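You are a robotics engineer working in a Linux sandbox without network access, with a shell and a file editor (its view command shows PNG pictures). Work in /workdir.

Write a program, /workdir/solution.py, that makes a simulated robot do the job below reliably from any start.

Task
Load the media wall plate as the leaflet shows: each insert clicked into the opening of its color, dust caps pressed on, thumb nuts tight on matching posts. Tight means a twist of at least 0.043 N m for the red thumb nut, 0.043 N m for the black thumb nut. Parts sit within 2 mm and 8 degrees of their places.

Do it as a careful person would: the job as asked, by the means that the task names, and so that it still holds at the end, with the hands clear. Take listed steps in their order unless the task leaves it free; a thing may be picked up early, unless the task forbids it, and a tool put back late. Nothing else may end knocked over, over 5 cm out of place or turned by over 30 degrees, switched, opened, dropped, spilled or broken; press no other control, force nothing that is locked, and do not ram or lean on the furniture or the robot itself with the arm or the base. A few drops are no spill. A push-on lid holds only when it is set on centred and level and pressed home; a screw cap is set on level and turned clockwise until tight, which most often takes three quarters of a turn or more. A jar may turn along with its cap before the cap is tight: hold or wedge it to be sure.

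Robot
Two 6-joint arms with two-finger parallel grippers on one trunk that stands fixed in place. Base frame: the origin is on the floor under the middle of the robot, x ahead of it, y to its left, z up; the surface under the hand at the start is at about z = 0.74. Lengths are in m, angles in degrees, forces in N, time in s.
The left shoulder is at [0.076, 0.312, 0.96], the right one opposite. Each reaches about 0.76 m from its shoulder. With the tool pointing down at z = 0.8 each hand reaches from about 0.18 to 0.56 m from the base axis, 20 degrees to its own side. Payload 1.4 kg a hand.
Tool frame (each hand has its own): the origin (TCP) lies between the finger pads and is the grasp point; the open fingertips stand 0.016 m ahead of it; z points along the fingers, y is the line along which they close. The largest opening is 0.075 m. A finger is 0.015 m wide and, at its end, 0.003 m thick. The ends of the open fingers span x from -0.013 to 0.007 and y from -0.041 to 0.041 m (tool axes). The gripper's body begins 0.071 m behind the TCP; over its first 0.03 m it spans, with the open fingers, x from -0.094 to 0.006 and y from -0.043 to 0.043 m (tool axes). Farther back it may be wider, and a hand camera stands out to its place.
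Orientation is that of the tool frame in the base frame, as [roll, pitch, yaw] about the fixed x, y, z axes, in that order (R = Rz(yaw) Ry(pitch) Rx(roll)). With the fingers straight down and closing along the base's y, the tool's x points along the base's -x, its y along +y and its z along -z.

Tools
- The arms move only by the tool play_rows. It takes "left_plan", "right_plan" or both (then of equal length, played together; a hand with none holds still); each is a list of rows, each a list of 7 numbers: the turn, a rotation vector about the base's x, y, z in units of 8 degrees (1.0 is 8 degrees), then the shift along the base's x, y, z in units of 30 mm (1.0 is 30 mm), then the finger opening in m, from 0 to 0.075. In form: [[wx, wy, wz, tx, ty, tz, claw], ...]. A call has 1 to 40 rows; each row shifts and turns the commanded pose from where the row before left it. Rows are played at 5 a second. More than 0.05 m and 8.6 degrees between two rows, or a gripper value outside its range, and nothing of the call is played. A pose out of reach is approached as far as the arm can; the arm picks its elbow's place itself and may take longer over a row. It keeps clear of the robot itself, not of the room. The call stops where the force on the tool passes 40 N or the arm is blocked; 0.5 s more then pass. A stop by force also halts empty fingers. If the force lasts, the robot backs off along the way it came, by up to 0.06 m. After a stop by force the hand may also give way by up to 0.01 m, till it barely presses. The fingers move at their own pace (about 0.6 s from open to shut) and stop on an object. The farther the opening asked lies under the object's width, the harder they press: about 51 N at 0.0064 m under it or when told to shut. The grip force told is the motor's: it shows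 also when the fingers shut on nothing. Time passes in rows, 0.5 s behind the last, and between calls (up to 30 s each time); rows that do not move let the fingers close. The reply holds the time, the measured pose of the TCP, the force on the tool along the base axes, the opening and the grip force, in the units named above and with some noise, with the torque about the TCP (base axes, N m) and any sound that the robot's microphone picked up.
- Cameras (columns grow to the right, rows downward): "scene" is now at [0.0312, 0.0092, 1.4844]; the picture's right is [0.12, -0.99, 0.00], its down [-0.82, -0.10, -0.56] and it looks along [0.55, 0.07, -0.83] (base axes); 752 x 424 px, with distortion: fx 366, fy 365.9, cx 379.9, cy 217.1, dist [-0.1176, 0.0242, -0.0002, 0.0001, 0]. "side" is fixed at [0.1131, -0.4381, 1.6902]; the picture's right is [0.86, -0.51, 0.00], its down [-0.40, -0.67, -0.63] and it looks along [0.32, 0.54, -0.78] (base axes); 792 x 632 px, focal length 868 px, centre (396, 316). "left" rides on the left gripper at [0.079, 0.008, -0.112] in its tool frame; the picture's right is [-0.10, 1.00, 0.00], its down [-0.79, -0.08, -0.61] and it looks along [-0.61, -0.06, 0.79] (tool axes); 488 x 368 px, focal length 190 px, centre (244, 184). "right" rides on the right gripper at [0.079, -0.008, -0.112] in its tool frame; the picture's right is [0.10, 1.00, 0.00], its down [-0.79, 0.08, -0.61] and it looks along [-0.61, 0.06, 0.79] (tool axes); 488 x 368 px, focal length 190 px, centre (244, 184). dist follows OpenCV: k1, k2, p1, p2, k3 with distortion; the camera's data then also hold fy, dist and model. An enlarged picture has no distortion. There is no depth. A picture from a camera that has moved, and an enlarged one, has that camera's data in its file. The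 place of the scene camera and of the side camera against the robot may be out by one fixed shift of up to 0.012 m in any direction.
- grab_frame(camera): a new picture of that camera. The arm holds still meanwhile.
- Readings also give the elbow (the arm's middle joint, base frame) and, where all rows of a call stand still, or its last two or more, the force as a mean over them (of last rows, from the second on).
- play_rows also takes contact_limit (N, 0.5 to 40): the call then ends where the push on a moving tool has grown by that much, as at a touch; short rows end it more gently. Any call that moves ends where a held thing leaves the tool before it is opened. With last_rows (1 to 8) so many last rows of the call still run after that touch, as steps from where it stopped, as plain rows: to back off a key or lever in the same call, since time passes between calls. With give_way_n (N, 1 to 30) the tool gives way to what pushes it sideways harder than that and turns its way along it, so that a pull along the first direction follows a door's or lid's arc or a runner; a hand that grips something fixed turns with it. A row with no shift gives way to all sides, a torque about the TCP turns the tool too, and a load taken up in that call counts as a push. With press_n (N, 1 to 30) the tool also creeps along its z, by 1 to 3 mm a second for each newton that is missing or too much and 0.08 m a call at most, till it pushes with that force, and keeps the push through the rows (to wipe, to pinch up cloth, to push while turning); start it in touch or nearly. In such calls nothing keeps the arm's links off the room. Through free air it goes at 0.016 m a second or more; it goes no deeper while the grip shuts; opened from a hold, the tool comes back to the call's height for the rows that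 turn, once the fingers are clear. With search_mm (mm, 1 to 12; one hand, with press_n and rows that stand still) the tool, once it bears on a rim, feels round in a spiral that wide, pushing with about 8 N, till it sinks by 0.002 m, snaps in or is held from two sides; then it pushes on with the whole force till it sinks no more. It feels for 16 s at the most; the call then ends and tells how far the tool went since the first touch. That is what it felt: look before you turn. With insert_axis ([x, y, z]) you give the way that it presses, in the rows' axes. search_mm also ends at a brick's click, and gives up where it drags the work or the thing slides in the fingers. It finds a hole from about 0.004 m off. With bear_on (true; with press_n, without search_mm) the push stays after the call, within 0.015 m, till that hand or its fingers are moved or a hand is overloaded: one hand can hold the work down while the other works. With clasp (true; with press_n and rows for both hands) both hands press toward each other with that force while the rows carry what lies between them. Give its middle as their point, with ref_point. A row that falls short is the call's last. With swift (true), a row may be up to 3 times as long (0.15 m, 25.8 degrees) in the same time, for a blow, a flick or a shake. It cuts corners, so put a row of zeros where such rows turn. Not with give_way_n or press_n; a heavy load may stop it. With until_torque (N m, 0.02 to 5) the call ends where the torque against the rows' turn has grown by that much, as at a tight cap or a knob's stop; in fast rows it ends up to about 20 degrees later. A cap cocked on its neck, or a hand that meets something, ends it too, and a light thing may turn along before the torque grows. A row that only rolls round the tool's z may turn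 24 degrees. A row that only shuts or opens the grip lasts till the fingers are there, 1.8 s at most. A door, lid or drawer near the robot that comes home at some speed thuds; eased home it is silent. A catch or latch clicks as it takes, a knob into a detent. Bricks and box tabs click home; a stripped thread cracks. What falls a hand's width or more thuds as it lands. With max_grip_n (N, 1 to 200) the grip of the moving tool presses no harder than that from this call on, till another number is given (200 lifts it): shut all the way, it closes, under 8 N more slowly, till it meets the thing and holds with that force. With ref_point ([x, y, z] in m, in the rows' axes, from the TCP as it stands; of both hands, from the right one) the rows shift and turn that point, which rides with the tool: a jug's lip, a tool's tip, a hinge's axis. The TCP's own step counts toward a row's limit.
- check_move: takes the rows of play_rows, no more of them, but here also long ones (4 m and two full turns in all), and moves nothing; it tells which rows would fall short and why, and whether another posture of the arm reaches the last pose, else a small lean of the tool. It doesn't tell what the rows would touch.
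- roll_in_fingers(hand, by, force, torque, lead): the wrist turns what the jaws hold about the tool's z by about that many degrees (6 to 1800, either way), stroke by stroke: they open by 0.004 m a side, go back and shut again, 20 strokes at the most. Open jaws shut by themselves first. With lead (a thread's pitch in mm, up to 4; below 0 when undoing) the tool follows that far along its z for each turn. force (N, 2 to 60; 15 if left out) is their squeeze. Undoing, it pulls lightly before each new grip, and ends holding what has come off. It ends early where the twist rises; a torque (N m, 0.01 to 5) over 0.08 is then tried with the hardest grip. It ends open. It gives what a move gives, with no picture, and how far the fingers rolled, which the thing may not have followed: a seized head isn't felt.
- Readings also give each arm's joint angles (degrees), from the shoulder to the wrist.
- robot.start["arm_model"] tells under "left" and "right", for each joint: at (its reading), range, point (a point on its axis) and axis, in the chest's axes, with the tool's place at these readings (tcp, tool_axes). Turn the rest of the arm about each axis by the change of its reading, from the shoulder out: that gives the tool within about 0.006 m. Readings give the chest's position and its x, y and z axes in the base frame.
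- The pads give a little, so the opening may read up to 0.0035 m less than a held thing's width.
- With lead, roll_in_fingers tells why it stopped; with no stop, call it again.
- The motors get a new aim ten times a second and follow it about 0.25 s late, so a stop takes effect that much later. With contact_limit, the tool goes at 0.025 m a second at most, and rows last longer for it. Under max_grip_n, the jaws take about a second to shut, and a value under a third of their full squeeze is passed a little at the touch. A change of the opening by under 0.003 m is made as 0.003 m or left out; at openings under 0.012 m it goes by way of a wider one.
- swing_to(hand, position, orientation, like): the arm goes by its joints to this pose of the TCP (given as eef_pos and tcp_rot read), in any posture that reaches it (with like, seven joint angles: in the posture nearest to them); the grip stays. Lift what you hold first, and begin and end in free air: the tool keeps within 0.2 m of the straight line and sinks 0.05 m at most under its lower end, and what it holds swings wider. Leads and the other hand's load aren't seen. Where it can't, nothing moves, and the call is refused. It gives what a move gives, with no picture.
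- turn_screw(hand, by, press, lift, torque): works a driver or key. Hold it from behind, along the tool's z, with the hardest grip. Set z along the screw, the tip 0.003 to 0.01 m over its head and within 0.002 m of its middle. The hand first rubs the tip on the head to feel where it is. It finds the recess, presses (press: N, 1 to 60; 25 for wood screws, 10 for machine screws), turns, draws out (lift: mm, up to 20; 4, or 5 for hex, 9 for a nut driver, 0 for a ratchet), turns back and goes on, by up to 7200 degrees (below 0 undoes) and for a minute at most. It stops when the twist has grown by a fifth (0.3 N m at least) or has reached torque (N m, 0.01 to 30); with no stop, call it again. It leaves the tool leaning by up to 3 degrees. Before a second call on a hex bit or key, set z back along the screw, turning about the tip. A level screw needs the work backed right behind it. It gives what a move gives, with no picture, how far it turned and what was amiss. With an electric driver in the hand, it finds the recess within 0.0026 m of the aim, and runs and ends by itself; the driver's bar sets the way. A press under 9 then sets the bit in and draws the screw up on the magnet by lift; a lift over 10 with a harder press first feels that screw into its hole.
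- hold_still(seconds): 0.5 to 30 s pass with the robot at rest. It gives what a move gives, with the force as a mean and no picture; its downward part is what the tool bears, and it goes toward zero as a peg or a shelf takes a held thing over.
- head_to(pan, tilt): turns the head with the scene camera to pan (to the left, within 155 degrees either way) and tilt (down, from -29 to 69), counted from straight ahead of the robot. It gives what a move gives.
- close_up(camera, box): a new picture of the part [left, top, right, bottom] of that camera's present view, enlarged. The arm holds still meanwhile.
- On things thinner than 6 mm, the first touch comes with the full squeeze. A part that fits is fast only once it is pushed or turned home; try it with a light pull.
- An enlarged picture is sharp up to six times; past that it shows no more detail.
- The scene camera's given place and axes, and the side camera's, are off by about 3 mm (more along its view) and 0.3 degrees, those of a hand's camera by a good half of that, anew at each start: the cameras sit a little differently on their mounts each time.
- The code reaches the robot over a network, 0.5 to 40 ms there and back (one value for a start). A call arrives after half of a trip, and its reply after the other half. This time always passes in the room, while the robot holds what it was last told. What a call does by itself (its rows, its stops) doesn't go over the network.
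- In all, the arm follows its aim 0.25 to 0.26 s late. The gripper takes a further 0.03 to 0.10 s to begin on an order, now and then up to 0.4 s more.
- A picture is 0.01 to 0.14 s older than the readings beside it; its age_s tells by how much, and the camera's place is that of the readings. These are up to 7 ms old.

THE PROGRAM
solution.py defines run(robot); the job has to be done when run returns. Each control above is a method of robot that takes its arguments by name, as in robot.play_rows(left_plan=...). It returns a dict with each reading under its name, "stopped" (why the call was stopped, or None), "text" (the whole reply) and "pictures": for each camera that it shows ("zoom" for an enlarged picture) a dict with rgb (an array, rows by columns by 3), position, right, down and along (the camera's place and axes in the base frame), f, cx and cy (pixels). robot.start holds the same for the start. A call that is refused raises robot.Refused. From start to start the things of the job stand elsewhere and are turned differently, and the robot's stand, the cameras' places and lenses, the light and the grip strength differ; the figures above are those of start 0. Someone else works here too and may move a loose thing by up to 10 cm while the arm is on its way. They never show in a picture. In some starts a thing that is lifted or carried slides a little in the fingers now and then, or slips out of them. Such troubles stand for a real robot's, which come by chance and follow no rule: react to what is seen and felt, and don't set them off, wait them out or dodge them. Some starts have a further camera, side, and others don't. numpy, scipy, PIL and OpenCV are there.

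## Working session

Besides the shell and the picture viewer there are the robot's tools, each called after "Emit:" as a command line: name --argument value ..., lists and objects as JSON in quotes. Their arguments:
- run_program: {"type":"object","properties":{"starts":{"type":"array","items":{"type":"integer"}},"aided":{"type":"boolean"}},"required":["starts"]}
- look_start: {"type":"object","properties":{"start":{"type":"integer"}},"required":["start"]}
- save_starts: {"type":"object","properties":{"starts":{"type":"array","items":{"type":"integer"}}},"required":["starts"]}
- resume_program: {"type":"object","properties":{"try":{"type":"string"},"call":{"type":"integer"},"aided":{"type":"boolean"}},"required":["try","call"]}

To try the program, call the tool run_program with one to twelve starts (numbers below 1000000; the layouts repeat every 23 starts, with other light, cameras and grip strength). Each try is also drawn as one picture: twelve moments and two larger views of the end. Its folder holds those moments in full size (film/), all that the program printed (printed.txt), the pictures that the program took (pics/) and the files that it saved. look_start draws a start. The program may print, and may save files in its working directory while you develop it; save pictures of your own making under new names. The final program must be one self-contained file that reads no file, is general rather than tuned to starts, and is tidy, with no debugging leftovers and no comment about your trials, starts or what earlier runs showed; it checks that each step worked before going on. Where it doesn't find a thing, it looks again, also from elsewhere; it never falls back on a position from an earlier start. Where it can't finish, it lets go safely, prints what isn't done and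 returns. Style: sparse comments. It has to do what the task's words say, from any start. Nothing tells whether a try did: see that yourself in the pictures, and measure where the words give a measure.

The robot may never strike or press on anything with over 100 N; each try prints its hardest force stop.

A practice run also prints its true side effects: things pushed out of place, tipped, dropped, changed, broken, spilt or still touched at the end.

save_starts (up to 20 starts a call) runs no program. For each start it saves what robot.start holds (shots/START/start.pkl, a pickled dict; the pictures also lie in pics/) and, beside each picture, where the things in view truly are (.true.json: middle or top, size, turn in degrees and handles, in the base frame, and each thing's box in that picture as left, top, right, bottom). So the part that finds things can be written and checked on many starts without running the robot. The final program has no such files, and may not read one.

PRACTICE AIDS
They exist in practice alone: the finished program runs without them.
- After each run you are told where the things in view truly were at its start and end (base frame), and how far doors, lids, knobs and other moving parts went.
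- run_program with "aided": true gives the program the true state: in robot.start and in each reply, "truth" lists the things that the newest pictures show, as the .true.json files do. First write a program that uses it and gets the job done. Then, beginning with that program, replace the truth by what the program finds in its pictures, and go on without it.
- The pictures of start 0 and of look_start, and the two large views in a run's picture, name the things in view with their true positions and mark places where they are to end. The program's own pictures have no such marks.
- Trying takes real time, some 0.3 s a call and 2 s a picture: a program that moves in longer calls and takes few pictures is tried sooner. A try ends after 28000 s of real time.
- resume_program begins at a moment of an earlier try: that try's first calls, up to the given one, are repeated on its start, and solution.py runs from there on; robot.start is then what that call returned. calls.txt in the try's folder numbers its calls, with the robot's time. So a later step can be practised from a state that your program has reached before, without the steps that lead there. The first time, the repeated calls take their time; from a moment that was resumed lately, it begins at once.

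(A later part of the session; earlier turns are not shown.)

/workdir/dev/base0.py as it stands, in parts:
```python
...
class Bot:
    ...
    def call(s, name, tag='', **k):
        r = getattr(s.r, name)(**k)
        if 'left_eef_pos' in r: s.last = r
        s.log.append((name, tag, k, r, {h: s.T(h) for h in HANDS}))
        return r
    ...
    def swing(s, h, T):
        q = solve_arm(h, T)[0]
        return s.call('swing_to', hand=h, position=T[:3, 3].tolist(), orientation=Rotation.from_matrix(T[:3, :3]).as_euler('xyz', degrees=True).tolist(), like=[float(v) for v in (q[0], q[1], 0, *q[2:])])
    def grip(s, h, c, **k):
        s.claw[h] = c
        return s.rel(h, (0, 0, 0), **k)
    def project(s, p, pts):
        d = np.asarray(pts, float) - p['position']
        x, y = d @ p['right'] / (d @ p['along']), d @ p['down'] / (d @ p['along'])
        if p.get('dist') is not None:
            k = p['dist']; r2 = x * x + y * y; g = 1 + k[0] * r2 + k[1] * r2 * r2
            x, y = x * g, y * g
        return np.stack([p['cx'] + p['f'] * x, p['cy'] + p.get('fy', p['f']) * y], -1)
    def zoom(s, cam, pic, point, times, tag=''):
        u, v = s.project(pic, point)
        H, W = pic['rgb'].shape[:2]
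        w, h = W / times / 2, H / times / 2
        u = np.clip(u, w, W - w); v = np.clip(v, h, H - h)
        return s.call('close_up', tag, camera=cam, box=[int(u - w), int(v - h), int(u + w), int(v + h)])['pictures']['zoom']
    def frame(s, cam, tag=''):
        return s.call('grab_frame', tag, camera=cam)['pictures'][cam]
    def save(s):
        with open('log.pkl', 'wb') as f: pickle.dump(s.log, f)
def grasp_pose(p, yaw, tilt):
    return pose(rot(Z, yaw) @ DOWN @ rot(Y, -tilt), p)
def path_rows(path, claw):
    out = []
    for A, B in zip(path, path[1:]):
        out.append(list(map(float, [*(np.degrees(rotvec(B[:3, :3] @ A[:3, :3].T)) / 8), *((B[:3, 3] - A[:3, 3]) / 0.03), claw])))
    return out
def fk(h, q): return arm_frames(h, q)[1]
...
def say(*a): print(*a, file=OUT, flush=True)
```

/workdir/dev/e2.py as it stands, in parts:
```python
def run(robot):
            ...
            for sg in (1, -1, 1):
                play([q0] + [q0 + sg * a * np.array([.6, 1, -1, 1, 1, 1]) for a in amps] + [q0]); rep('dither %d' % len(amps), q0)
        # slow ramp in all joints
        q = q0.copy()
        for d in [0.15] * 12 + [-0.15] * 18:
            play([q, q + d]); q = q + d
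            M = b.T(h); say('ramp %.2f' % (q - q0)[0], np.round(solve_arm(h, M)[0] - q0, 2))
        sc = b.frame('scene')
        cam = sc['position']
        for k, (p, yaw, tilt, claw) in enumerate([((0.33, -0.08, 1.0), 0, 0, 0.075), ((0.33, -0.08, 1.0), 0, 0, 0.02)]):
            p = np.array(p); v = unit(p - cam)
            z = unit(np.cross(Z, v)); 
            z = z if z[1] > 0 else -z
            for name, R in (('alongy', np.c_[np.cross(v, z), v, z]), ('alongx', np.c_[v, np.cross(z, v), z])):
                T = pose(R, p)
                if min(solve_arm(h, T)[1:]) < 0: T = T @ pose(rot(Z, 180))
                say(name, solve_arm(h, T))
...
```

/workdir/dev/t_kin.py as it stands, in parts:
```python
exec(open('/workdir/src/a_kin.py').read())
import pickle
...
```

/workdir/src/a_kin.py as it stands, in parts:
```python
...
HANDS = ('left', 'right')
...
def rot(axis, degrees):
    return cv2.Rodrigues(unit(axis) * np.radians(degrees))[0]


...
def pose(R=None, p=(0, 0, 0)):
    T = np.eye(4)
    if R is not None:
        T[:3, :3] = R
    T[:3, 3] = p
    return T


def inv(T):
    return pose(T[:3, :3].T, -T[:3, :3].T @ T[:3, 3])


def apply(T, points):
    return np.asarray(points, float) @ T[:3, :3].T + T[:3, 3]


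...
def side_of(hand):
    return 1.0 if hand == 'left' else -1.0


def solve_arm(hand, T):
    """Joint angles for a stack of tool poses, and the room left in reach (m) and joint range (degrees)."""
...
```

```bash
cd /workdir; cat > dev/mont.py <<'EOF'
import sys, cv2, numpy as np
out, cols, scale = sys.argv[1], int(sys.argv[2]), float(sys.argv[3])
ims = [cv2.imread(f) for f in sys.argv[4:]]
H = max(i.shape[0] for i in ims); W = max(i.shape[1] for i in ims)
def pad(i, name):
    o = np.zeros((H, W, 3), np.uint8); o[:i.shape[0], :i.shape[1]] = i
    o = cv2.resize(o, None, fx=scale, fy=scale, interpolation=cv2.INTER_AREA if scale < 1 else cv2.INTER_CUBIC)
    cv2.putText(o, name.split('/')[-1][:-4], (2, 11), 0, 0.4, (0, 255, 255), 1)
    return o
ims = [pad(i, n) for i, n in zip(ims, sys.argv[4:])]
while len(ims) % cols: ims.append(np.zeros_like(ims[0]))
cv2.imwrite(out, np.vstack([np.hstack(ims[i:i + cols]) for i in range(0, len(ims), cols)]))
EOF
cd runs/006_start0/pics; python3 /workdir/dev/mont.py /tmp/a.png 2 1 067_zoom.png 073_zoom.png 078_zoom.png 084_zoom.png 079_zoom.png 085_zoom.png
```

```text
(no output)
```

View /tmp/a.png

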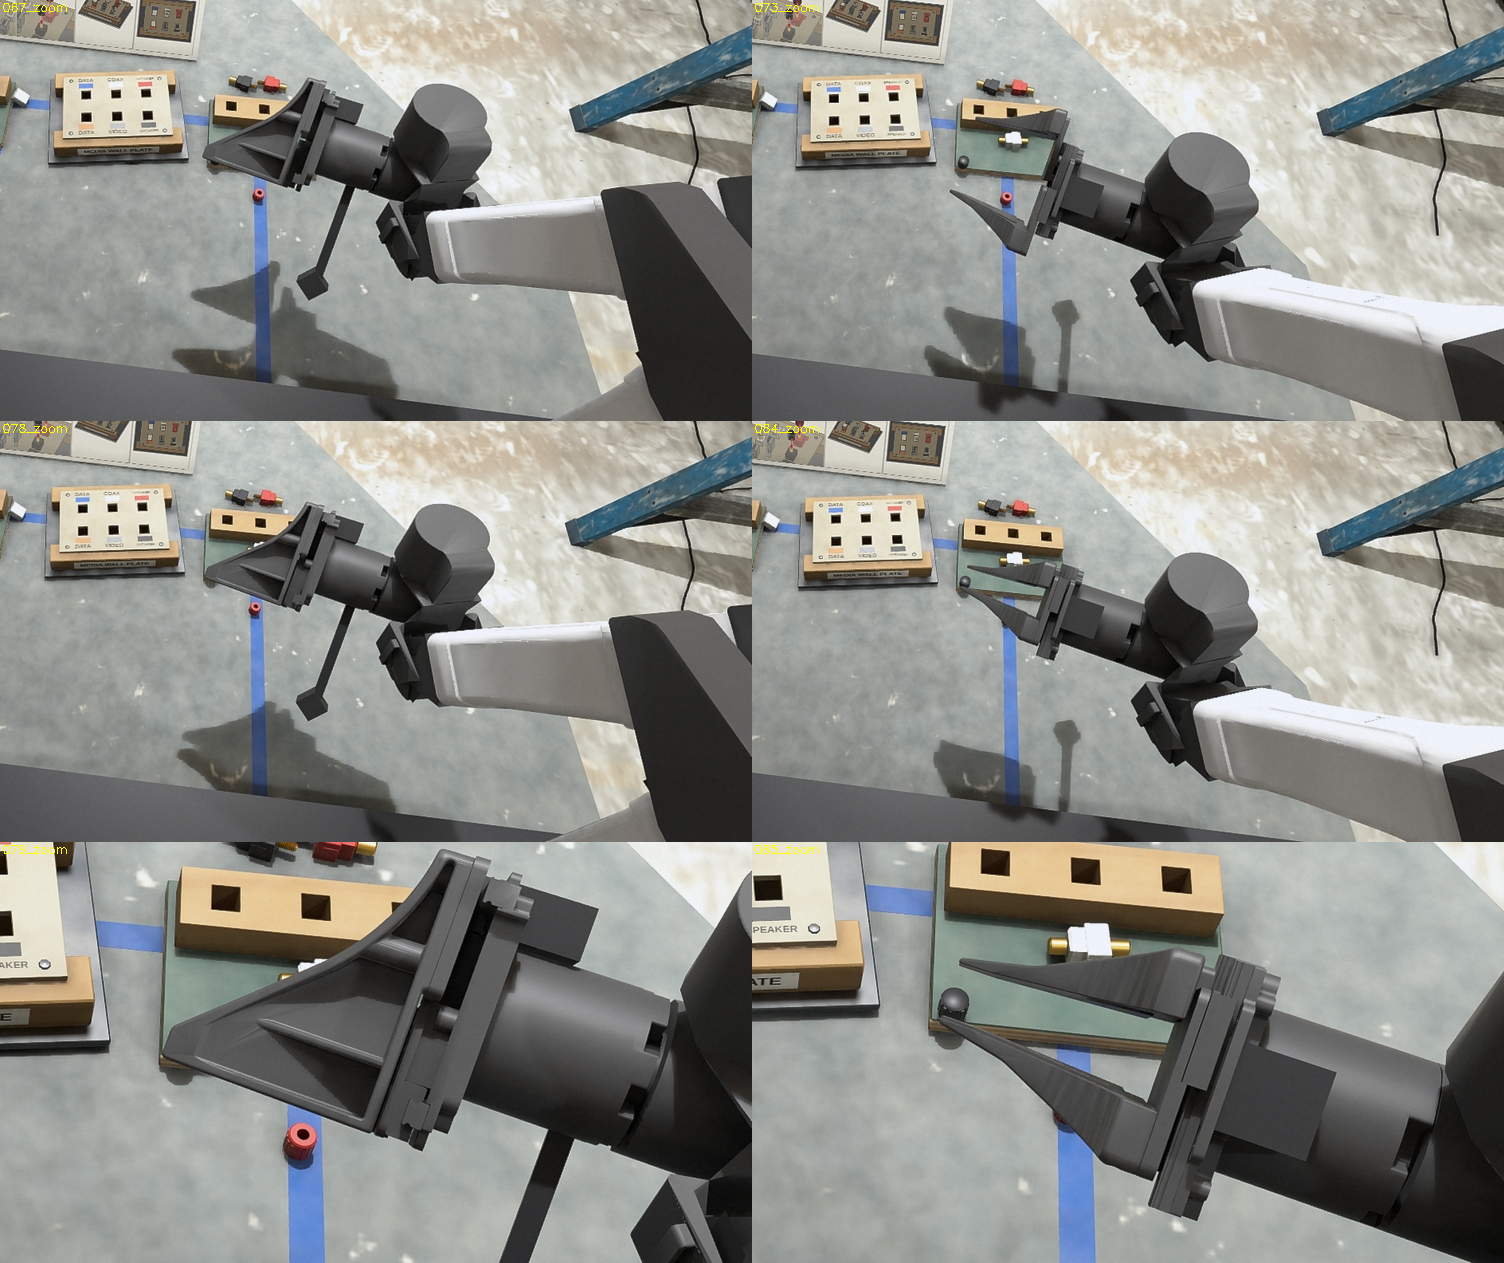

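```bash
cd /workdir; cat > dev/util.py <<'EOF'
exec(open('/workdir/src/a_kin.py').read())
import pickle, glob
np.set_printoptions(precision=4, suppress=True, linewidth=200)
def load(run):
    return pickle.load(open(glob.glob(f'/workdir/runs/{run}*/log.pkl')[0], 'rb'))
def proj(p, pts):
    d = np.asarray(pts, float) - p['position']
    z = d @ p['along']
    return np.stack([p['cx'] + p['f'] * (d @ p['right']) / z, p['cy'] + p.get('fy', p['f']) * (d @ p['down']) / z], -1)
def rectify(p, T, ur, vr, res, grid=10, U=X, V=Y, O=(0, 0, 0)):
    us = np.arange(ur[0], ur[1], res); vs = np.arange(vr[0], vr[1], res)
    P = (us[None, :, None] * U + vs[:, None, None] * V + np.array(O)) / 1000
    uv = proj(p, apply(T, P)).astype(np.float32) - 0.5
    im = cv2.remap(np.ascontiguousarray(p['rgb'][..., ::-1]), uv[..., 0], uv[..., 1], cv2.INTER_CUBIC)
    if grid:
        o = im.copy()
        for u in range(int(np.ceil(ur[0] / grid)) * grid, int(ur[1]), grid):
            x = int(round((u - ur[0]) / res)); cv2.line(o, (x, 0), (x, im.shape[0]), (0, 255, 255) if u else (0, 0, 255), 1)
        for v in range(int(np.ceil(vr[0] / grid)) * grid, int(vr[1]), grid):
            y = int(round((v - vr[0]) / res)); cv2.line(o, (0, y), (im.shape[1], y), (0, 255, 255) if v else (0, 0, 255), 1)
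        im = cv2.addWeighted(im, 0.7, o, 0.3, 0)
        for u in range(int(np.ceil(ur[0] / grid)) * grid, int(ur[1]), grid):
            cv2.putText(im, str(u), (int((u - ur[0]) / res) - 8, 10), 0, 0.33, (0, 255, 0), 1)
        for v in range(int(np.ceil(vr[0] / grid)) * grid, int(vr[1]), grid):
            cv2.putText(im, str(v), (0, int((v - vr[0]) / res) + 4), 0, 0.33, (0, 255, 0), 1)
    return im
def stack(ims, cols):
    H = max(i.shape[0] for i in ims); W = max(i.shape[1] for i in ims)
    ims = [cv2.copyMakeBorder(i, 0, H - i.shape[0] + 2, 0, W - i.shape[1] + 2, cv2.BORDER_CONSTANT) for i in ims]
    while len(ims) % cols: ims.append(np.zeros_like(ims[0]))
    return np.vstack([np.hstack(ims[i:i + cols]) for i in range(0, len(ims), cols)])
EOF
cat > /tmp/v.py <<'EOF'
exec(open('/workdir/dev/util.py').read())
L = load('006_start0')
Zs = [(e[3]['pictures']['zoom'], e[4]['right']) for e in L if e[0] == 'close_up']
ims = []
p, T = Zs[4]; ims.append(rectify(p, T, (-250, 40), (-130, 120), 0.4, 20, U=Z, V=X))
p, T = Zs[6]; ims.append(rectify(p, T, (-250, 40), (-130, 120), 0.4, 20, U=Z, V=Y, O=(-44,0,0)))
p, T = Zs[5]; print(inv(T)@np.r_[p['position'],1]); s=np.sign((inv(T)@np.r_[p['position'],1])[1]); ims.append(rectify(p, T, (-115, 30), (-100, 25), 0.2, 10, U=Z, V=X, O=(0, 12*s, 0)))
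p, T = Zs[7]; ims.append(rectify(p, T, (-115, 30), (-62, 62), 0.2, 10, U=Z, V=Y, O=(-10, 0, 0)))
cv2.imwrite('/tmp/a.png', stack(ims, 2))
EOF
python3 /tmp/v.py
```

```text
[-0.0006  0.5773 -0.008   1.    ]
```

View /tmp/a.png

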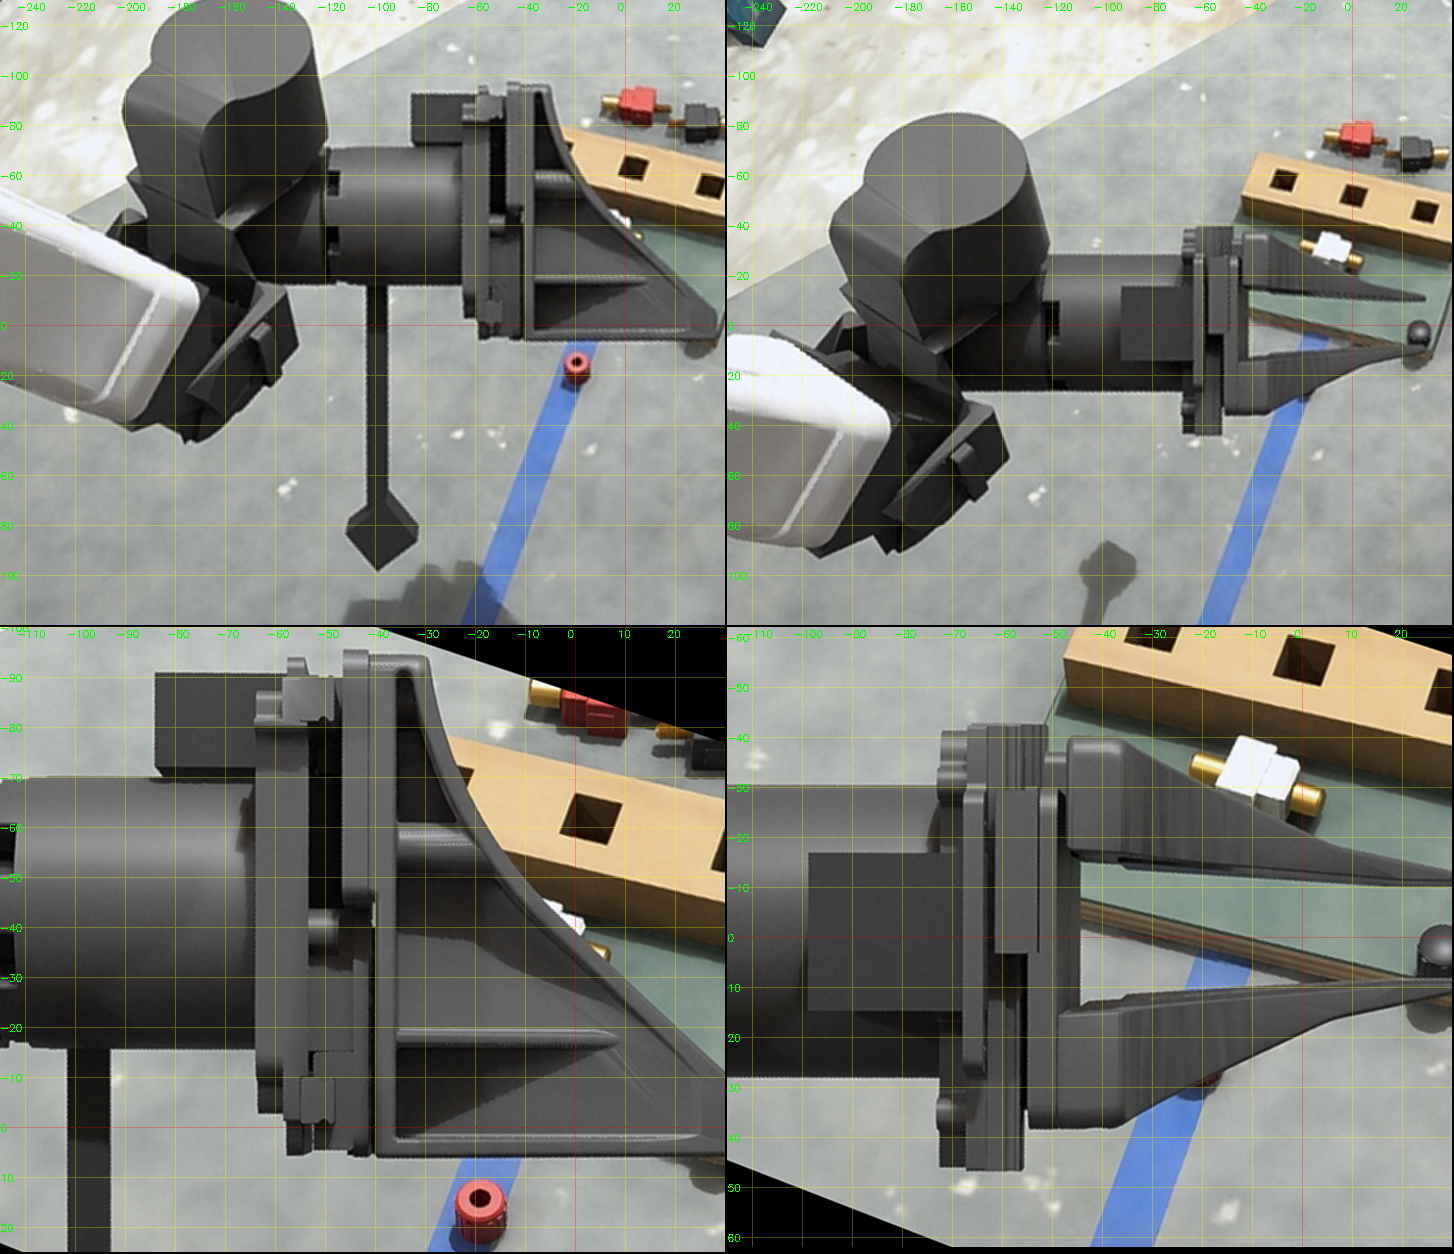

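```bash
cd /workdir
cat > /tmp/v.py <<'EOF'
exec(open('/workdir/dev/util.py').read())
import json
def pic(f):
    p = {k: np.array(v) if isinstance(v, list) else v for k, v in json.load(open(f + '.json')).items()}
    p['rgb'] = cv2.imread(f + '.png')[..., ::-1]; return p
T = pose(rot(Z, -81), (0.55, 0.063, 0.78))
a = rectify(pic('runs/002_start0/pics/010_zoom'), T, (-115, 115), (-90, 90), 0.3, 10, V=-Y)
b = rectify(pic('runs/002_start0/pics/002_zoom'), T, (-115, 115), (-90, 90), 0.3, 10, V=-Y)
ims = []
for s in list(range(20)):
    p = pic(f'shots/{s}/pics/000_side')
    t = [t for t in json.load(open(f'shots/{s}/pics/000_scene.true.json'))['things'] + json.load(open(f'shots/{s}/pics/000_side.true.json'))['things'] if 'holder' in t['name']][0]
    ims.append(rectify(p, pose(rot(Z, t['yaw']), (*t['centre'][:2], 0.78)), (-90, 90), (-65, 65), 1.2, 0, V=-Y))
cv2.imwrite('/tmp/a.png', stack([stack([a, b], 2), stack(ims, 10)], 1)[:850])
EOF
python3 /tmp/v.py
```

```text
(no output)
```

View /tmp/a.png

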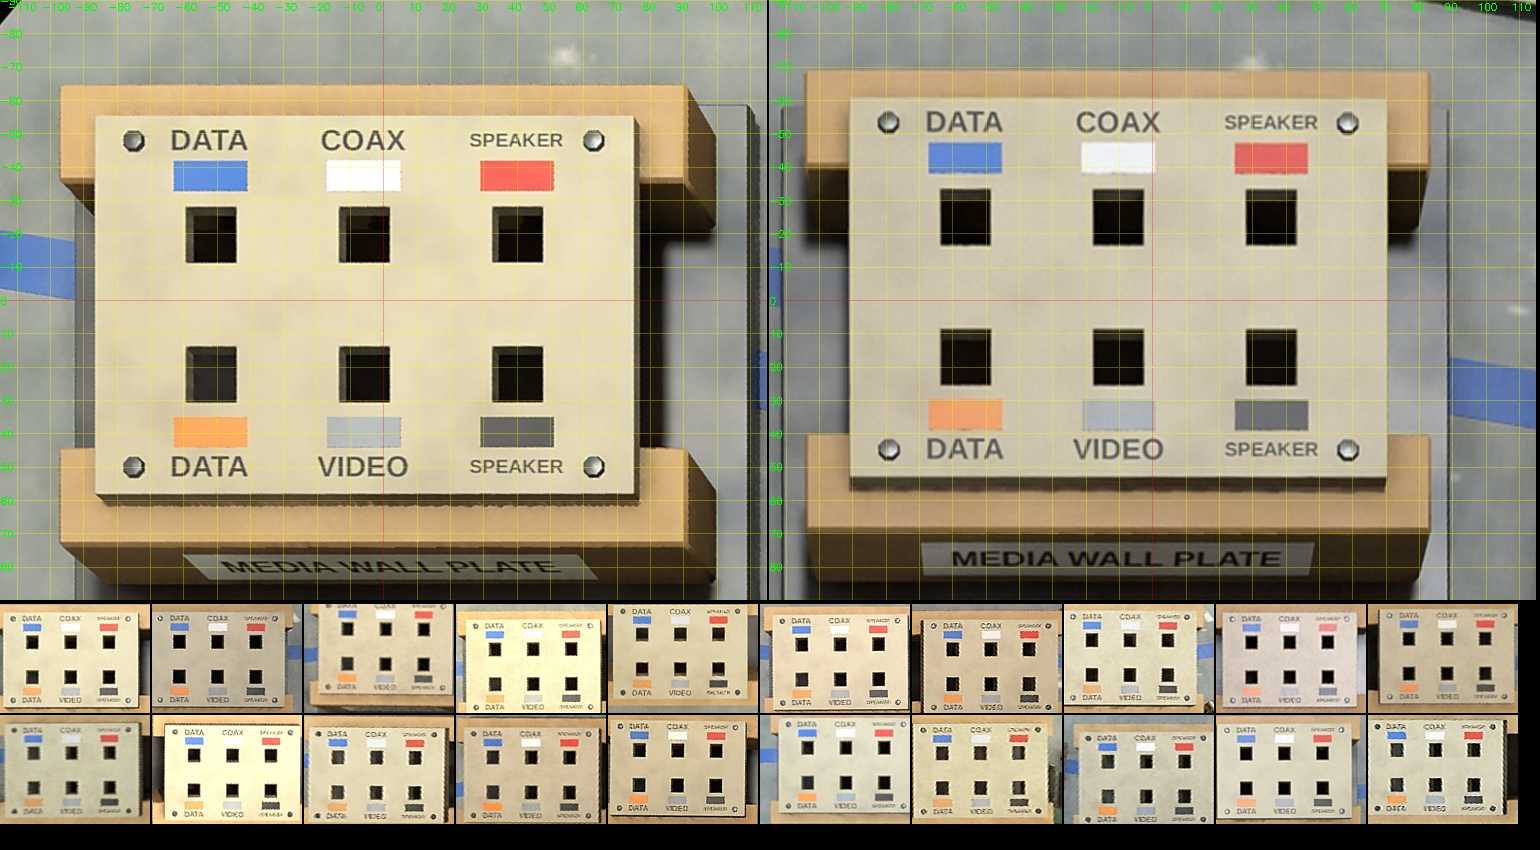

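```bash
cd /workdir; cat >> dev/base0.py <<'EOF'
def cam_of(pic):
    return pose(np.c_[pic['right'], pic['down'], pic['along']], pic['position'])
def read_T(r, h):
    return pose(Rotation.from_euler('xyz', r[h + '_tcp_rot'], degrees=True).as_matrix(), r[h + '_eef_pos'])
def handpic(b, h, T=None):
    st = b.r.start; p = st['pictures'][h]
    C = (b.T(h) if T is None else T) @ inv(read_T(st, h)) @ cam_of(p)
    return dict(rgb=p['rgb'], position=C[:3, 3], right=C[:3, 0], down=C[:3, 1], along=C[:3, 2], f=p['f'], cx=p['cx'], cy=p['cy'])
def truth(b, name):
    return [t for t in b.r.start['truth'] if name in t['name']]
EOF
cat > dev/e3.py <<'EOF'
def run(robot):
    b = Bot(robot)
    rng = np.random.default_rng(1)
    try:
        P = np.array(truth(b, 'holder')[0]['centre']) + [0, 0, 0.02]
        b.call('head_to', pan=0, tilt=57); sc = b.frame('scene'); b.zoom('scene', sc, P, 6, 'plate')
        for h in HANDS:
            home = b.T(h); s = side_of(h)
            for c in (0.075, 0.04, 0.02, 0.0):
                b.grip(h, c); b.call('hold_still', seconds=0.5)
                b.zoom(h, handpic(b, h), apply(b.T(h), [0, 0, 0.0]), 6 if c < 0.03 else 2.5 if c > 0.05 else 4, 'fingers')
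            b.grip(h, 0.075)
            poses = []
            while len(poses) < 20:
                p = np.array([rng.uniform(0.36, 0.58), P[1] + s * rng.uniform(-0.08, 0.25), rng.uniform(0.87, 0.95)])
                az = np.degrees(np.arctan2(p[1] - 0.3 * s, p[0] - 0.06))
                T = grasp_pose(p, az + rng.uniform(-100, 100), rng.uniform(-30, 55))
                q, a, m = solve_arm(h, T)
                if a < 0.02 or m < 8: continue
                pic = handpic(b, h, T); uv = b.project(pic, P); d = (P - pic['position'])
                if d @ pic['along'] < 0.1 or np.linalg.norm(d) > 0.33 or not (70 < uv[0] < 418 and 50 < uv[1] < 165): continue
                if min(apply(T, [[-0.095, 0.05, -0.05], [-0.095, -0.05, -0.05], [0.1, 0, -0.12]])[:, 2]) < 0.85: continue
                poses.append((T, q))
            cur = solve_arm(h, home)[0]
            for k in range(20):
                i = int(np.argmin([np.abs(q - cur).max() for _, q in poses])); T, cur = poses.pop(i)
                try: b.swing(h, T)
                except robot.Refused as e: say(e); continue
                b.call('hold_still', seconds=0.7)
                pic = handpic(b, h); zoom = np.linalg.norm(P - pic['position']) / 0.115
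                b.zoom(h, pic, P, zoom, 'cal')
                if k in (5, 15):
                    for j in range(6):
                        for sg in (1, -1):
                            d = np.eye(6)[j] * sg * 5
                            b.call('play_rows', **{h + '_plan': path_rows([fk(h, cur + d * a) for a in (0, 0.7, 1, 1, 0.6, 0.3, 0, 0)], 0.075)})
                            if k == 5 and h == 'right' or k == 15 and h == 'left': b.zoom(h, pic, P, zoom, 'lash%d%+d' % (j, sg))
                            else: break
            b.swing(h, home)
    finally:
        b.save()
EOF
cat src/a_kin.py dev/base0.py dev/e3.py > solution.py
```

```text
(no output)
```

Emit:
run_program --starts '[0,1,2,11]' --aided true

```text
start 0: the program ran to its end; ended at 181 s after 211 calls; force stops 0; side effects: none; picture: runs/007_start0/film.png
truly, at the start (base frame, m): wall plate holder middle [0.55, 0.063, 0.76], turned -81.0 degrees; grey video coupler middle [0.564, 0.361, 0.783], turned -88.0 degrees; orange data jack middle [0.566, 0.311, 0.782], turned -88.0 degrees; blue data jack middle [0.568, 0.261, 0.782], turned -88.0 degrees; black speaker post middle [0.642, -0.134, 0.748], turned -106.0 degrees; white coax coupler middle [0.532, -0.164, 0.76], turned 93.0 degrees; red speaker post middle [0.644, -0.179, 0.748], turned 82.0 degrees; dust cap middle [0.567, 0.219, 0.752], turned -10.0 degrees; dust cap middle [0.534, 0.362, 0.758], turned 4.0 degrees; red thumb nut middle [0.438, -0.155, 0.748], turned 10.0 degrees; black thumb nut middle [0.485, -0.091, 0.76], turned 163.0 degrees; jack parts board middle [0.534, 0.31, 0.758], turned -88.0 degrees
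truly, at the end (base frame, m): wall plate holder middle [0.55, 0.063, 0.76], turned -81.0 degrees; grey video coupler middle [0.564, 0.361, 0.783], turned -88.0 degrees; orange data jack middle [0.566, 0.311, 0.782], turned -88.0 degrees; blue data jack middle [0.568, 0.261, 0.782], turned -88.0 degrees; black speaker post middle [0.642, -0.134, 0.748], turned -106.0 degrees; white coax coupler middle [0.532, -0.164, 0.76], turned 93.0 degrees; red speaker post middle [0.644, -0.179, 0.748], turned 82.0 degrees; dust cap middle [0.567, 0.219, 0.752], turned -10.0 degrees; dust cap middle [0.534, 0.362, 0.758], turned 4.0 degrees; red thumb nut middle [0.438, -0.155, 0.748], turned 10.0 degrees; black thumb nut middle [0.485, -0.091, 0.76], turned 163.0 degrees; jack parts board middle [0.534, 0.31, 0.758], turned -88.0 degrees

start 1: the program ran to its end; ended at 180 s after 211 calls; force stops 0; side effects: none; picture: runs/007_start1/film.png
truly, at the start (base frame, m): wall plate holder middle [0.551, 0.005, 0.76], turned -94.0 degrees; grey video coupler middle [0.572, 0.3, 0.783], turned -90.0 degrees; orange data jack middle [0.572, 0.25, 0.782], turned -90.0 degrees; blue data jack middle [0.572, 0.2, 0.782], turned -90.0 degrees; black speaker post middle [0.572, -0.16, 0.778], turned -90.0 degrees; white coax coupler middle [0.469, -0.2, 0.748], turned 82.0 degrees; red speaker post middle [0.439, -0.173, 0.748], turned -95.0 degrees; dust cap middle [0.604, 0.165, 0.752], turned -148.0 degrees; dust cap middle [0.49, 0.215, 0.758], turned 37.0 degrees; red thumb nut middle [0.526, -0.2, 0.76], turned -124.0 degrees; black thumb nut middle [0.51, -0.24, 0.76], turned -90.0 degrees; jack parts board middle [0.54, 0.25, 0.758], turned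 -90.0 degrees
truly, at the end (base frame, m): wall plate holder middle [0.551, 0.005, 0.76], turned -94.0 degrees; grey video coupler middle [0.572, 0.3, 0.783], turned -90.0 degrees; orange data jack middle [0.572, 0.25, 0.782], turned -90.0 degrees; blue data jack middle [0.572, 0.2, 0.782], turned -90.0 degrees; black speaker post middle [0.572, -0.16, 0.778], turned -90.0 degrees; white coax coupler middle [0.469, -0.2, 0.748], turned 82.0 degrees; red speaker post middle [0.439, -0.173, 0.748], turned -95.0 degrees; dust cap middle [0.604, 0.165, 0.752], turned -148.0 degrees; dust cap middle [0.49, 0.215, 0.758], turned 37.0 degrees; red thumb nut middle [0.526, -0.2, 0.76], turned -124.0 degrees; black thumb nut middle [0.51, -0.24, 0.76], turned -90.0 degrees; jack parts board middle [0.54, 0.25, 0.758], turned -90.0 degrees

start 2: the program ran to its end; ended at 178 s after 211 calls; force stops 0; side effects: none; picture: runs/007_start2/film.png
truly, at the start (base frame, m): wall plate holder middle [0.549, 0.037, 0.76], turned -96.0 degrees; grey video coupler middle [0.572, 0.3, 0.783], turned -90.0 degrees; orange data jack middle [0.572, 0.25, 0.782], turned -90.0 degrees; blue data jack middle [0.572, 0.2, 0.782], turned -90.0 degrees; black speaker post middle [0.481, -0.182, 0.76], turned 177.0 degrees; white coax coupler middle [0.617, -0.237, 0.75], turned 4.0 degrees; red speaker post middle [0.491, -0.116, 0.748], turned -155.0 degrees; dust cap middle [0.581, 0.345, 0.749], turned 176.0 degrees; dust cap middle [0.487, 0.275, 0.758], turned -32.0 degrees; red thumb nut middle [0.567, -0.341, 0.747], turned 159.0 degrees; black thumb nut middle [0.519, -0.198, 0.76], turned -110.0 degrees; jack parts board middle [0.54, 0.25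, 0.758], turned -90.0 degrees; post parts board middle [0.54, -0.21, 0.758], turned -90.0 degrees
truly, at the end (base frame, m): wall plate holder middle [0.549, 0.037, 0.76], turned -96.0 degrees; grey video coupler middle [0.572, 0.3, 0.783], turned -90.0 degrees; orange data jack middle [0.572, 0.25, 0.782], turned -90.0 degrees; blue data jack middle [0.572, 0.2, 0.782], turned -90.0 degrees; black speaker post middle [0.481, -0.182, 0.76], turned 177.0 degrees; white coax coupler middle [0.617, -0.237, 0.75], turned 4.0 degrees; red speaker post middle [0.491, -0.116, 0.748], turned -155.0 degrees; dust cap middle [0.581, 0.345, 0.749], turned 176.0 degrees; dust cap middle [0.487, 0.275, 0.758], turned -32.0 degrees; red thumb nut middle [0.567, -0.341, 0.747], turned 159.0 degrees; black thumb nut middle [0.519, -0.198, 0.76], turned -110.0 degrees; jack parts board middle [0.54, 0.25, 0.758], turned -90.0 degrees; post parts board middle [0.54, -0.21, 0.758], turned -90.0 degrees

start 11: the program ran to its end; ended at 178 s after 211 calls; force stops 0; side effects: none; picture: runs/007_start11/film.png
truly, at the start (base frame, m): wall plate holder middle [0.563, -0.065, 0.76], turned -93.0 degrees; grey video coupler middle [0.567, 0.195, 0.783], turned -92.0 degrees; orange data jack middle [0.565, 0.145, 0.782], turned -92.0 degrees; blue data jack middle [0.563, 0.095, 0.782], turned -92.0 degrees; black speaker post middle [0.503, -0.31, 0.76], turned 145.0 degrees; white coax coupler middle [0.526, -0.233, 0.76], turned 83.0 degrees; red speaker post middle [0.539, -0.311, 0.76], turned 75.0 degrees; dust cap middle [0.501, 0.125, 0.758], turned 157.0 degrees; dust cap middle [0.485, 0.221, 0.758], turned -83.0 degrees; red thumb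 nut middle [0.588, -0.222, 0.748], turned -119.0 degrees; black thumb nut middle [0.452, -0.275, 0.747], turned 32.0 degrees; post parts board middle [0.54, -0.31, 0.758], turned -90.0 degrees; jack parts board middle [0.533, 0.146, 0.758], turned -92.0 degrees
truly, at the end (base frame, m): wall plate holder middle [0.563, -0.065, 0.76], turned -93.0 degrees; grey video coupler middle [0.567, 0.195, 0.783], turned -92.0 degrees; orange data jack middle [0.565, 0.145, 0.782], turned -92.0 degrees; blue data jack middle [0.563, 0.095, 0.782], turned -92.0 degrees; black speaker post middle [0.503, -0.31, 0.76], turned 145.0 degrees; white coax coupler middle [0.526, -0.233, 0.76], turned 83.0 degrees; red speaker post middle [0.539, -0.311, 0.76], turned 75.0 degrees; dust cap middle [0.501, 0.125, 0.758], turned 157.0 degrees; dust cap middle [0.485, 0.221, 0.758], turned -83.0 degrees; red thumb nut middle [0.588, -0.222, 0.748], turned -119.0 degrees; black thumb nut middle [0.452, -0.275, 0.747], turned 32.0 degrees; post parts board middle [0.54, -0.31, 0.758], turned -90.0 degrees; jack parts board middle [0.533, 0.146, 0.758], turned -92.0 degrees
```

```bash
cd /workdir; ls -l --time-style=full-iso runs/007*/log.pkl; cat runs/007*/out.txt; cd runs/007_start0/pics; python3 /workdir/dev/mont.py /tmp/a.png 4 0.75 $(ls *zoom.png | sed -n '2,13p')
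```

```text
-rw-r--r-- 1 agent agent 41515578 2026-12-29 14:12:33.410874487 +0000 runs/007_start0/log.pkl
-rw-r--r-- 1 agent agent 41515951 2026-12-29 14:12:35.698874570 +0000 runs/007_start1/log.pkl
-rw-r--r-- 1 agent agent 41519111 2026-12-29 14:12:30.766874390 +0000 runs/007_start11/log.pkl
-rw-r--r-- 1 agent agent 41520256 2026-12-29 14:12:27.874874284 +0000 runs/007_start2/log.pkl
```

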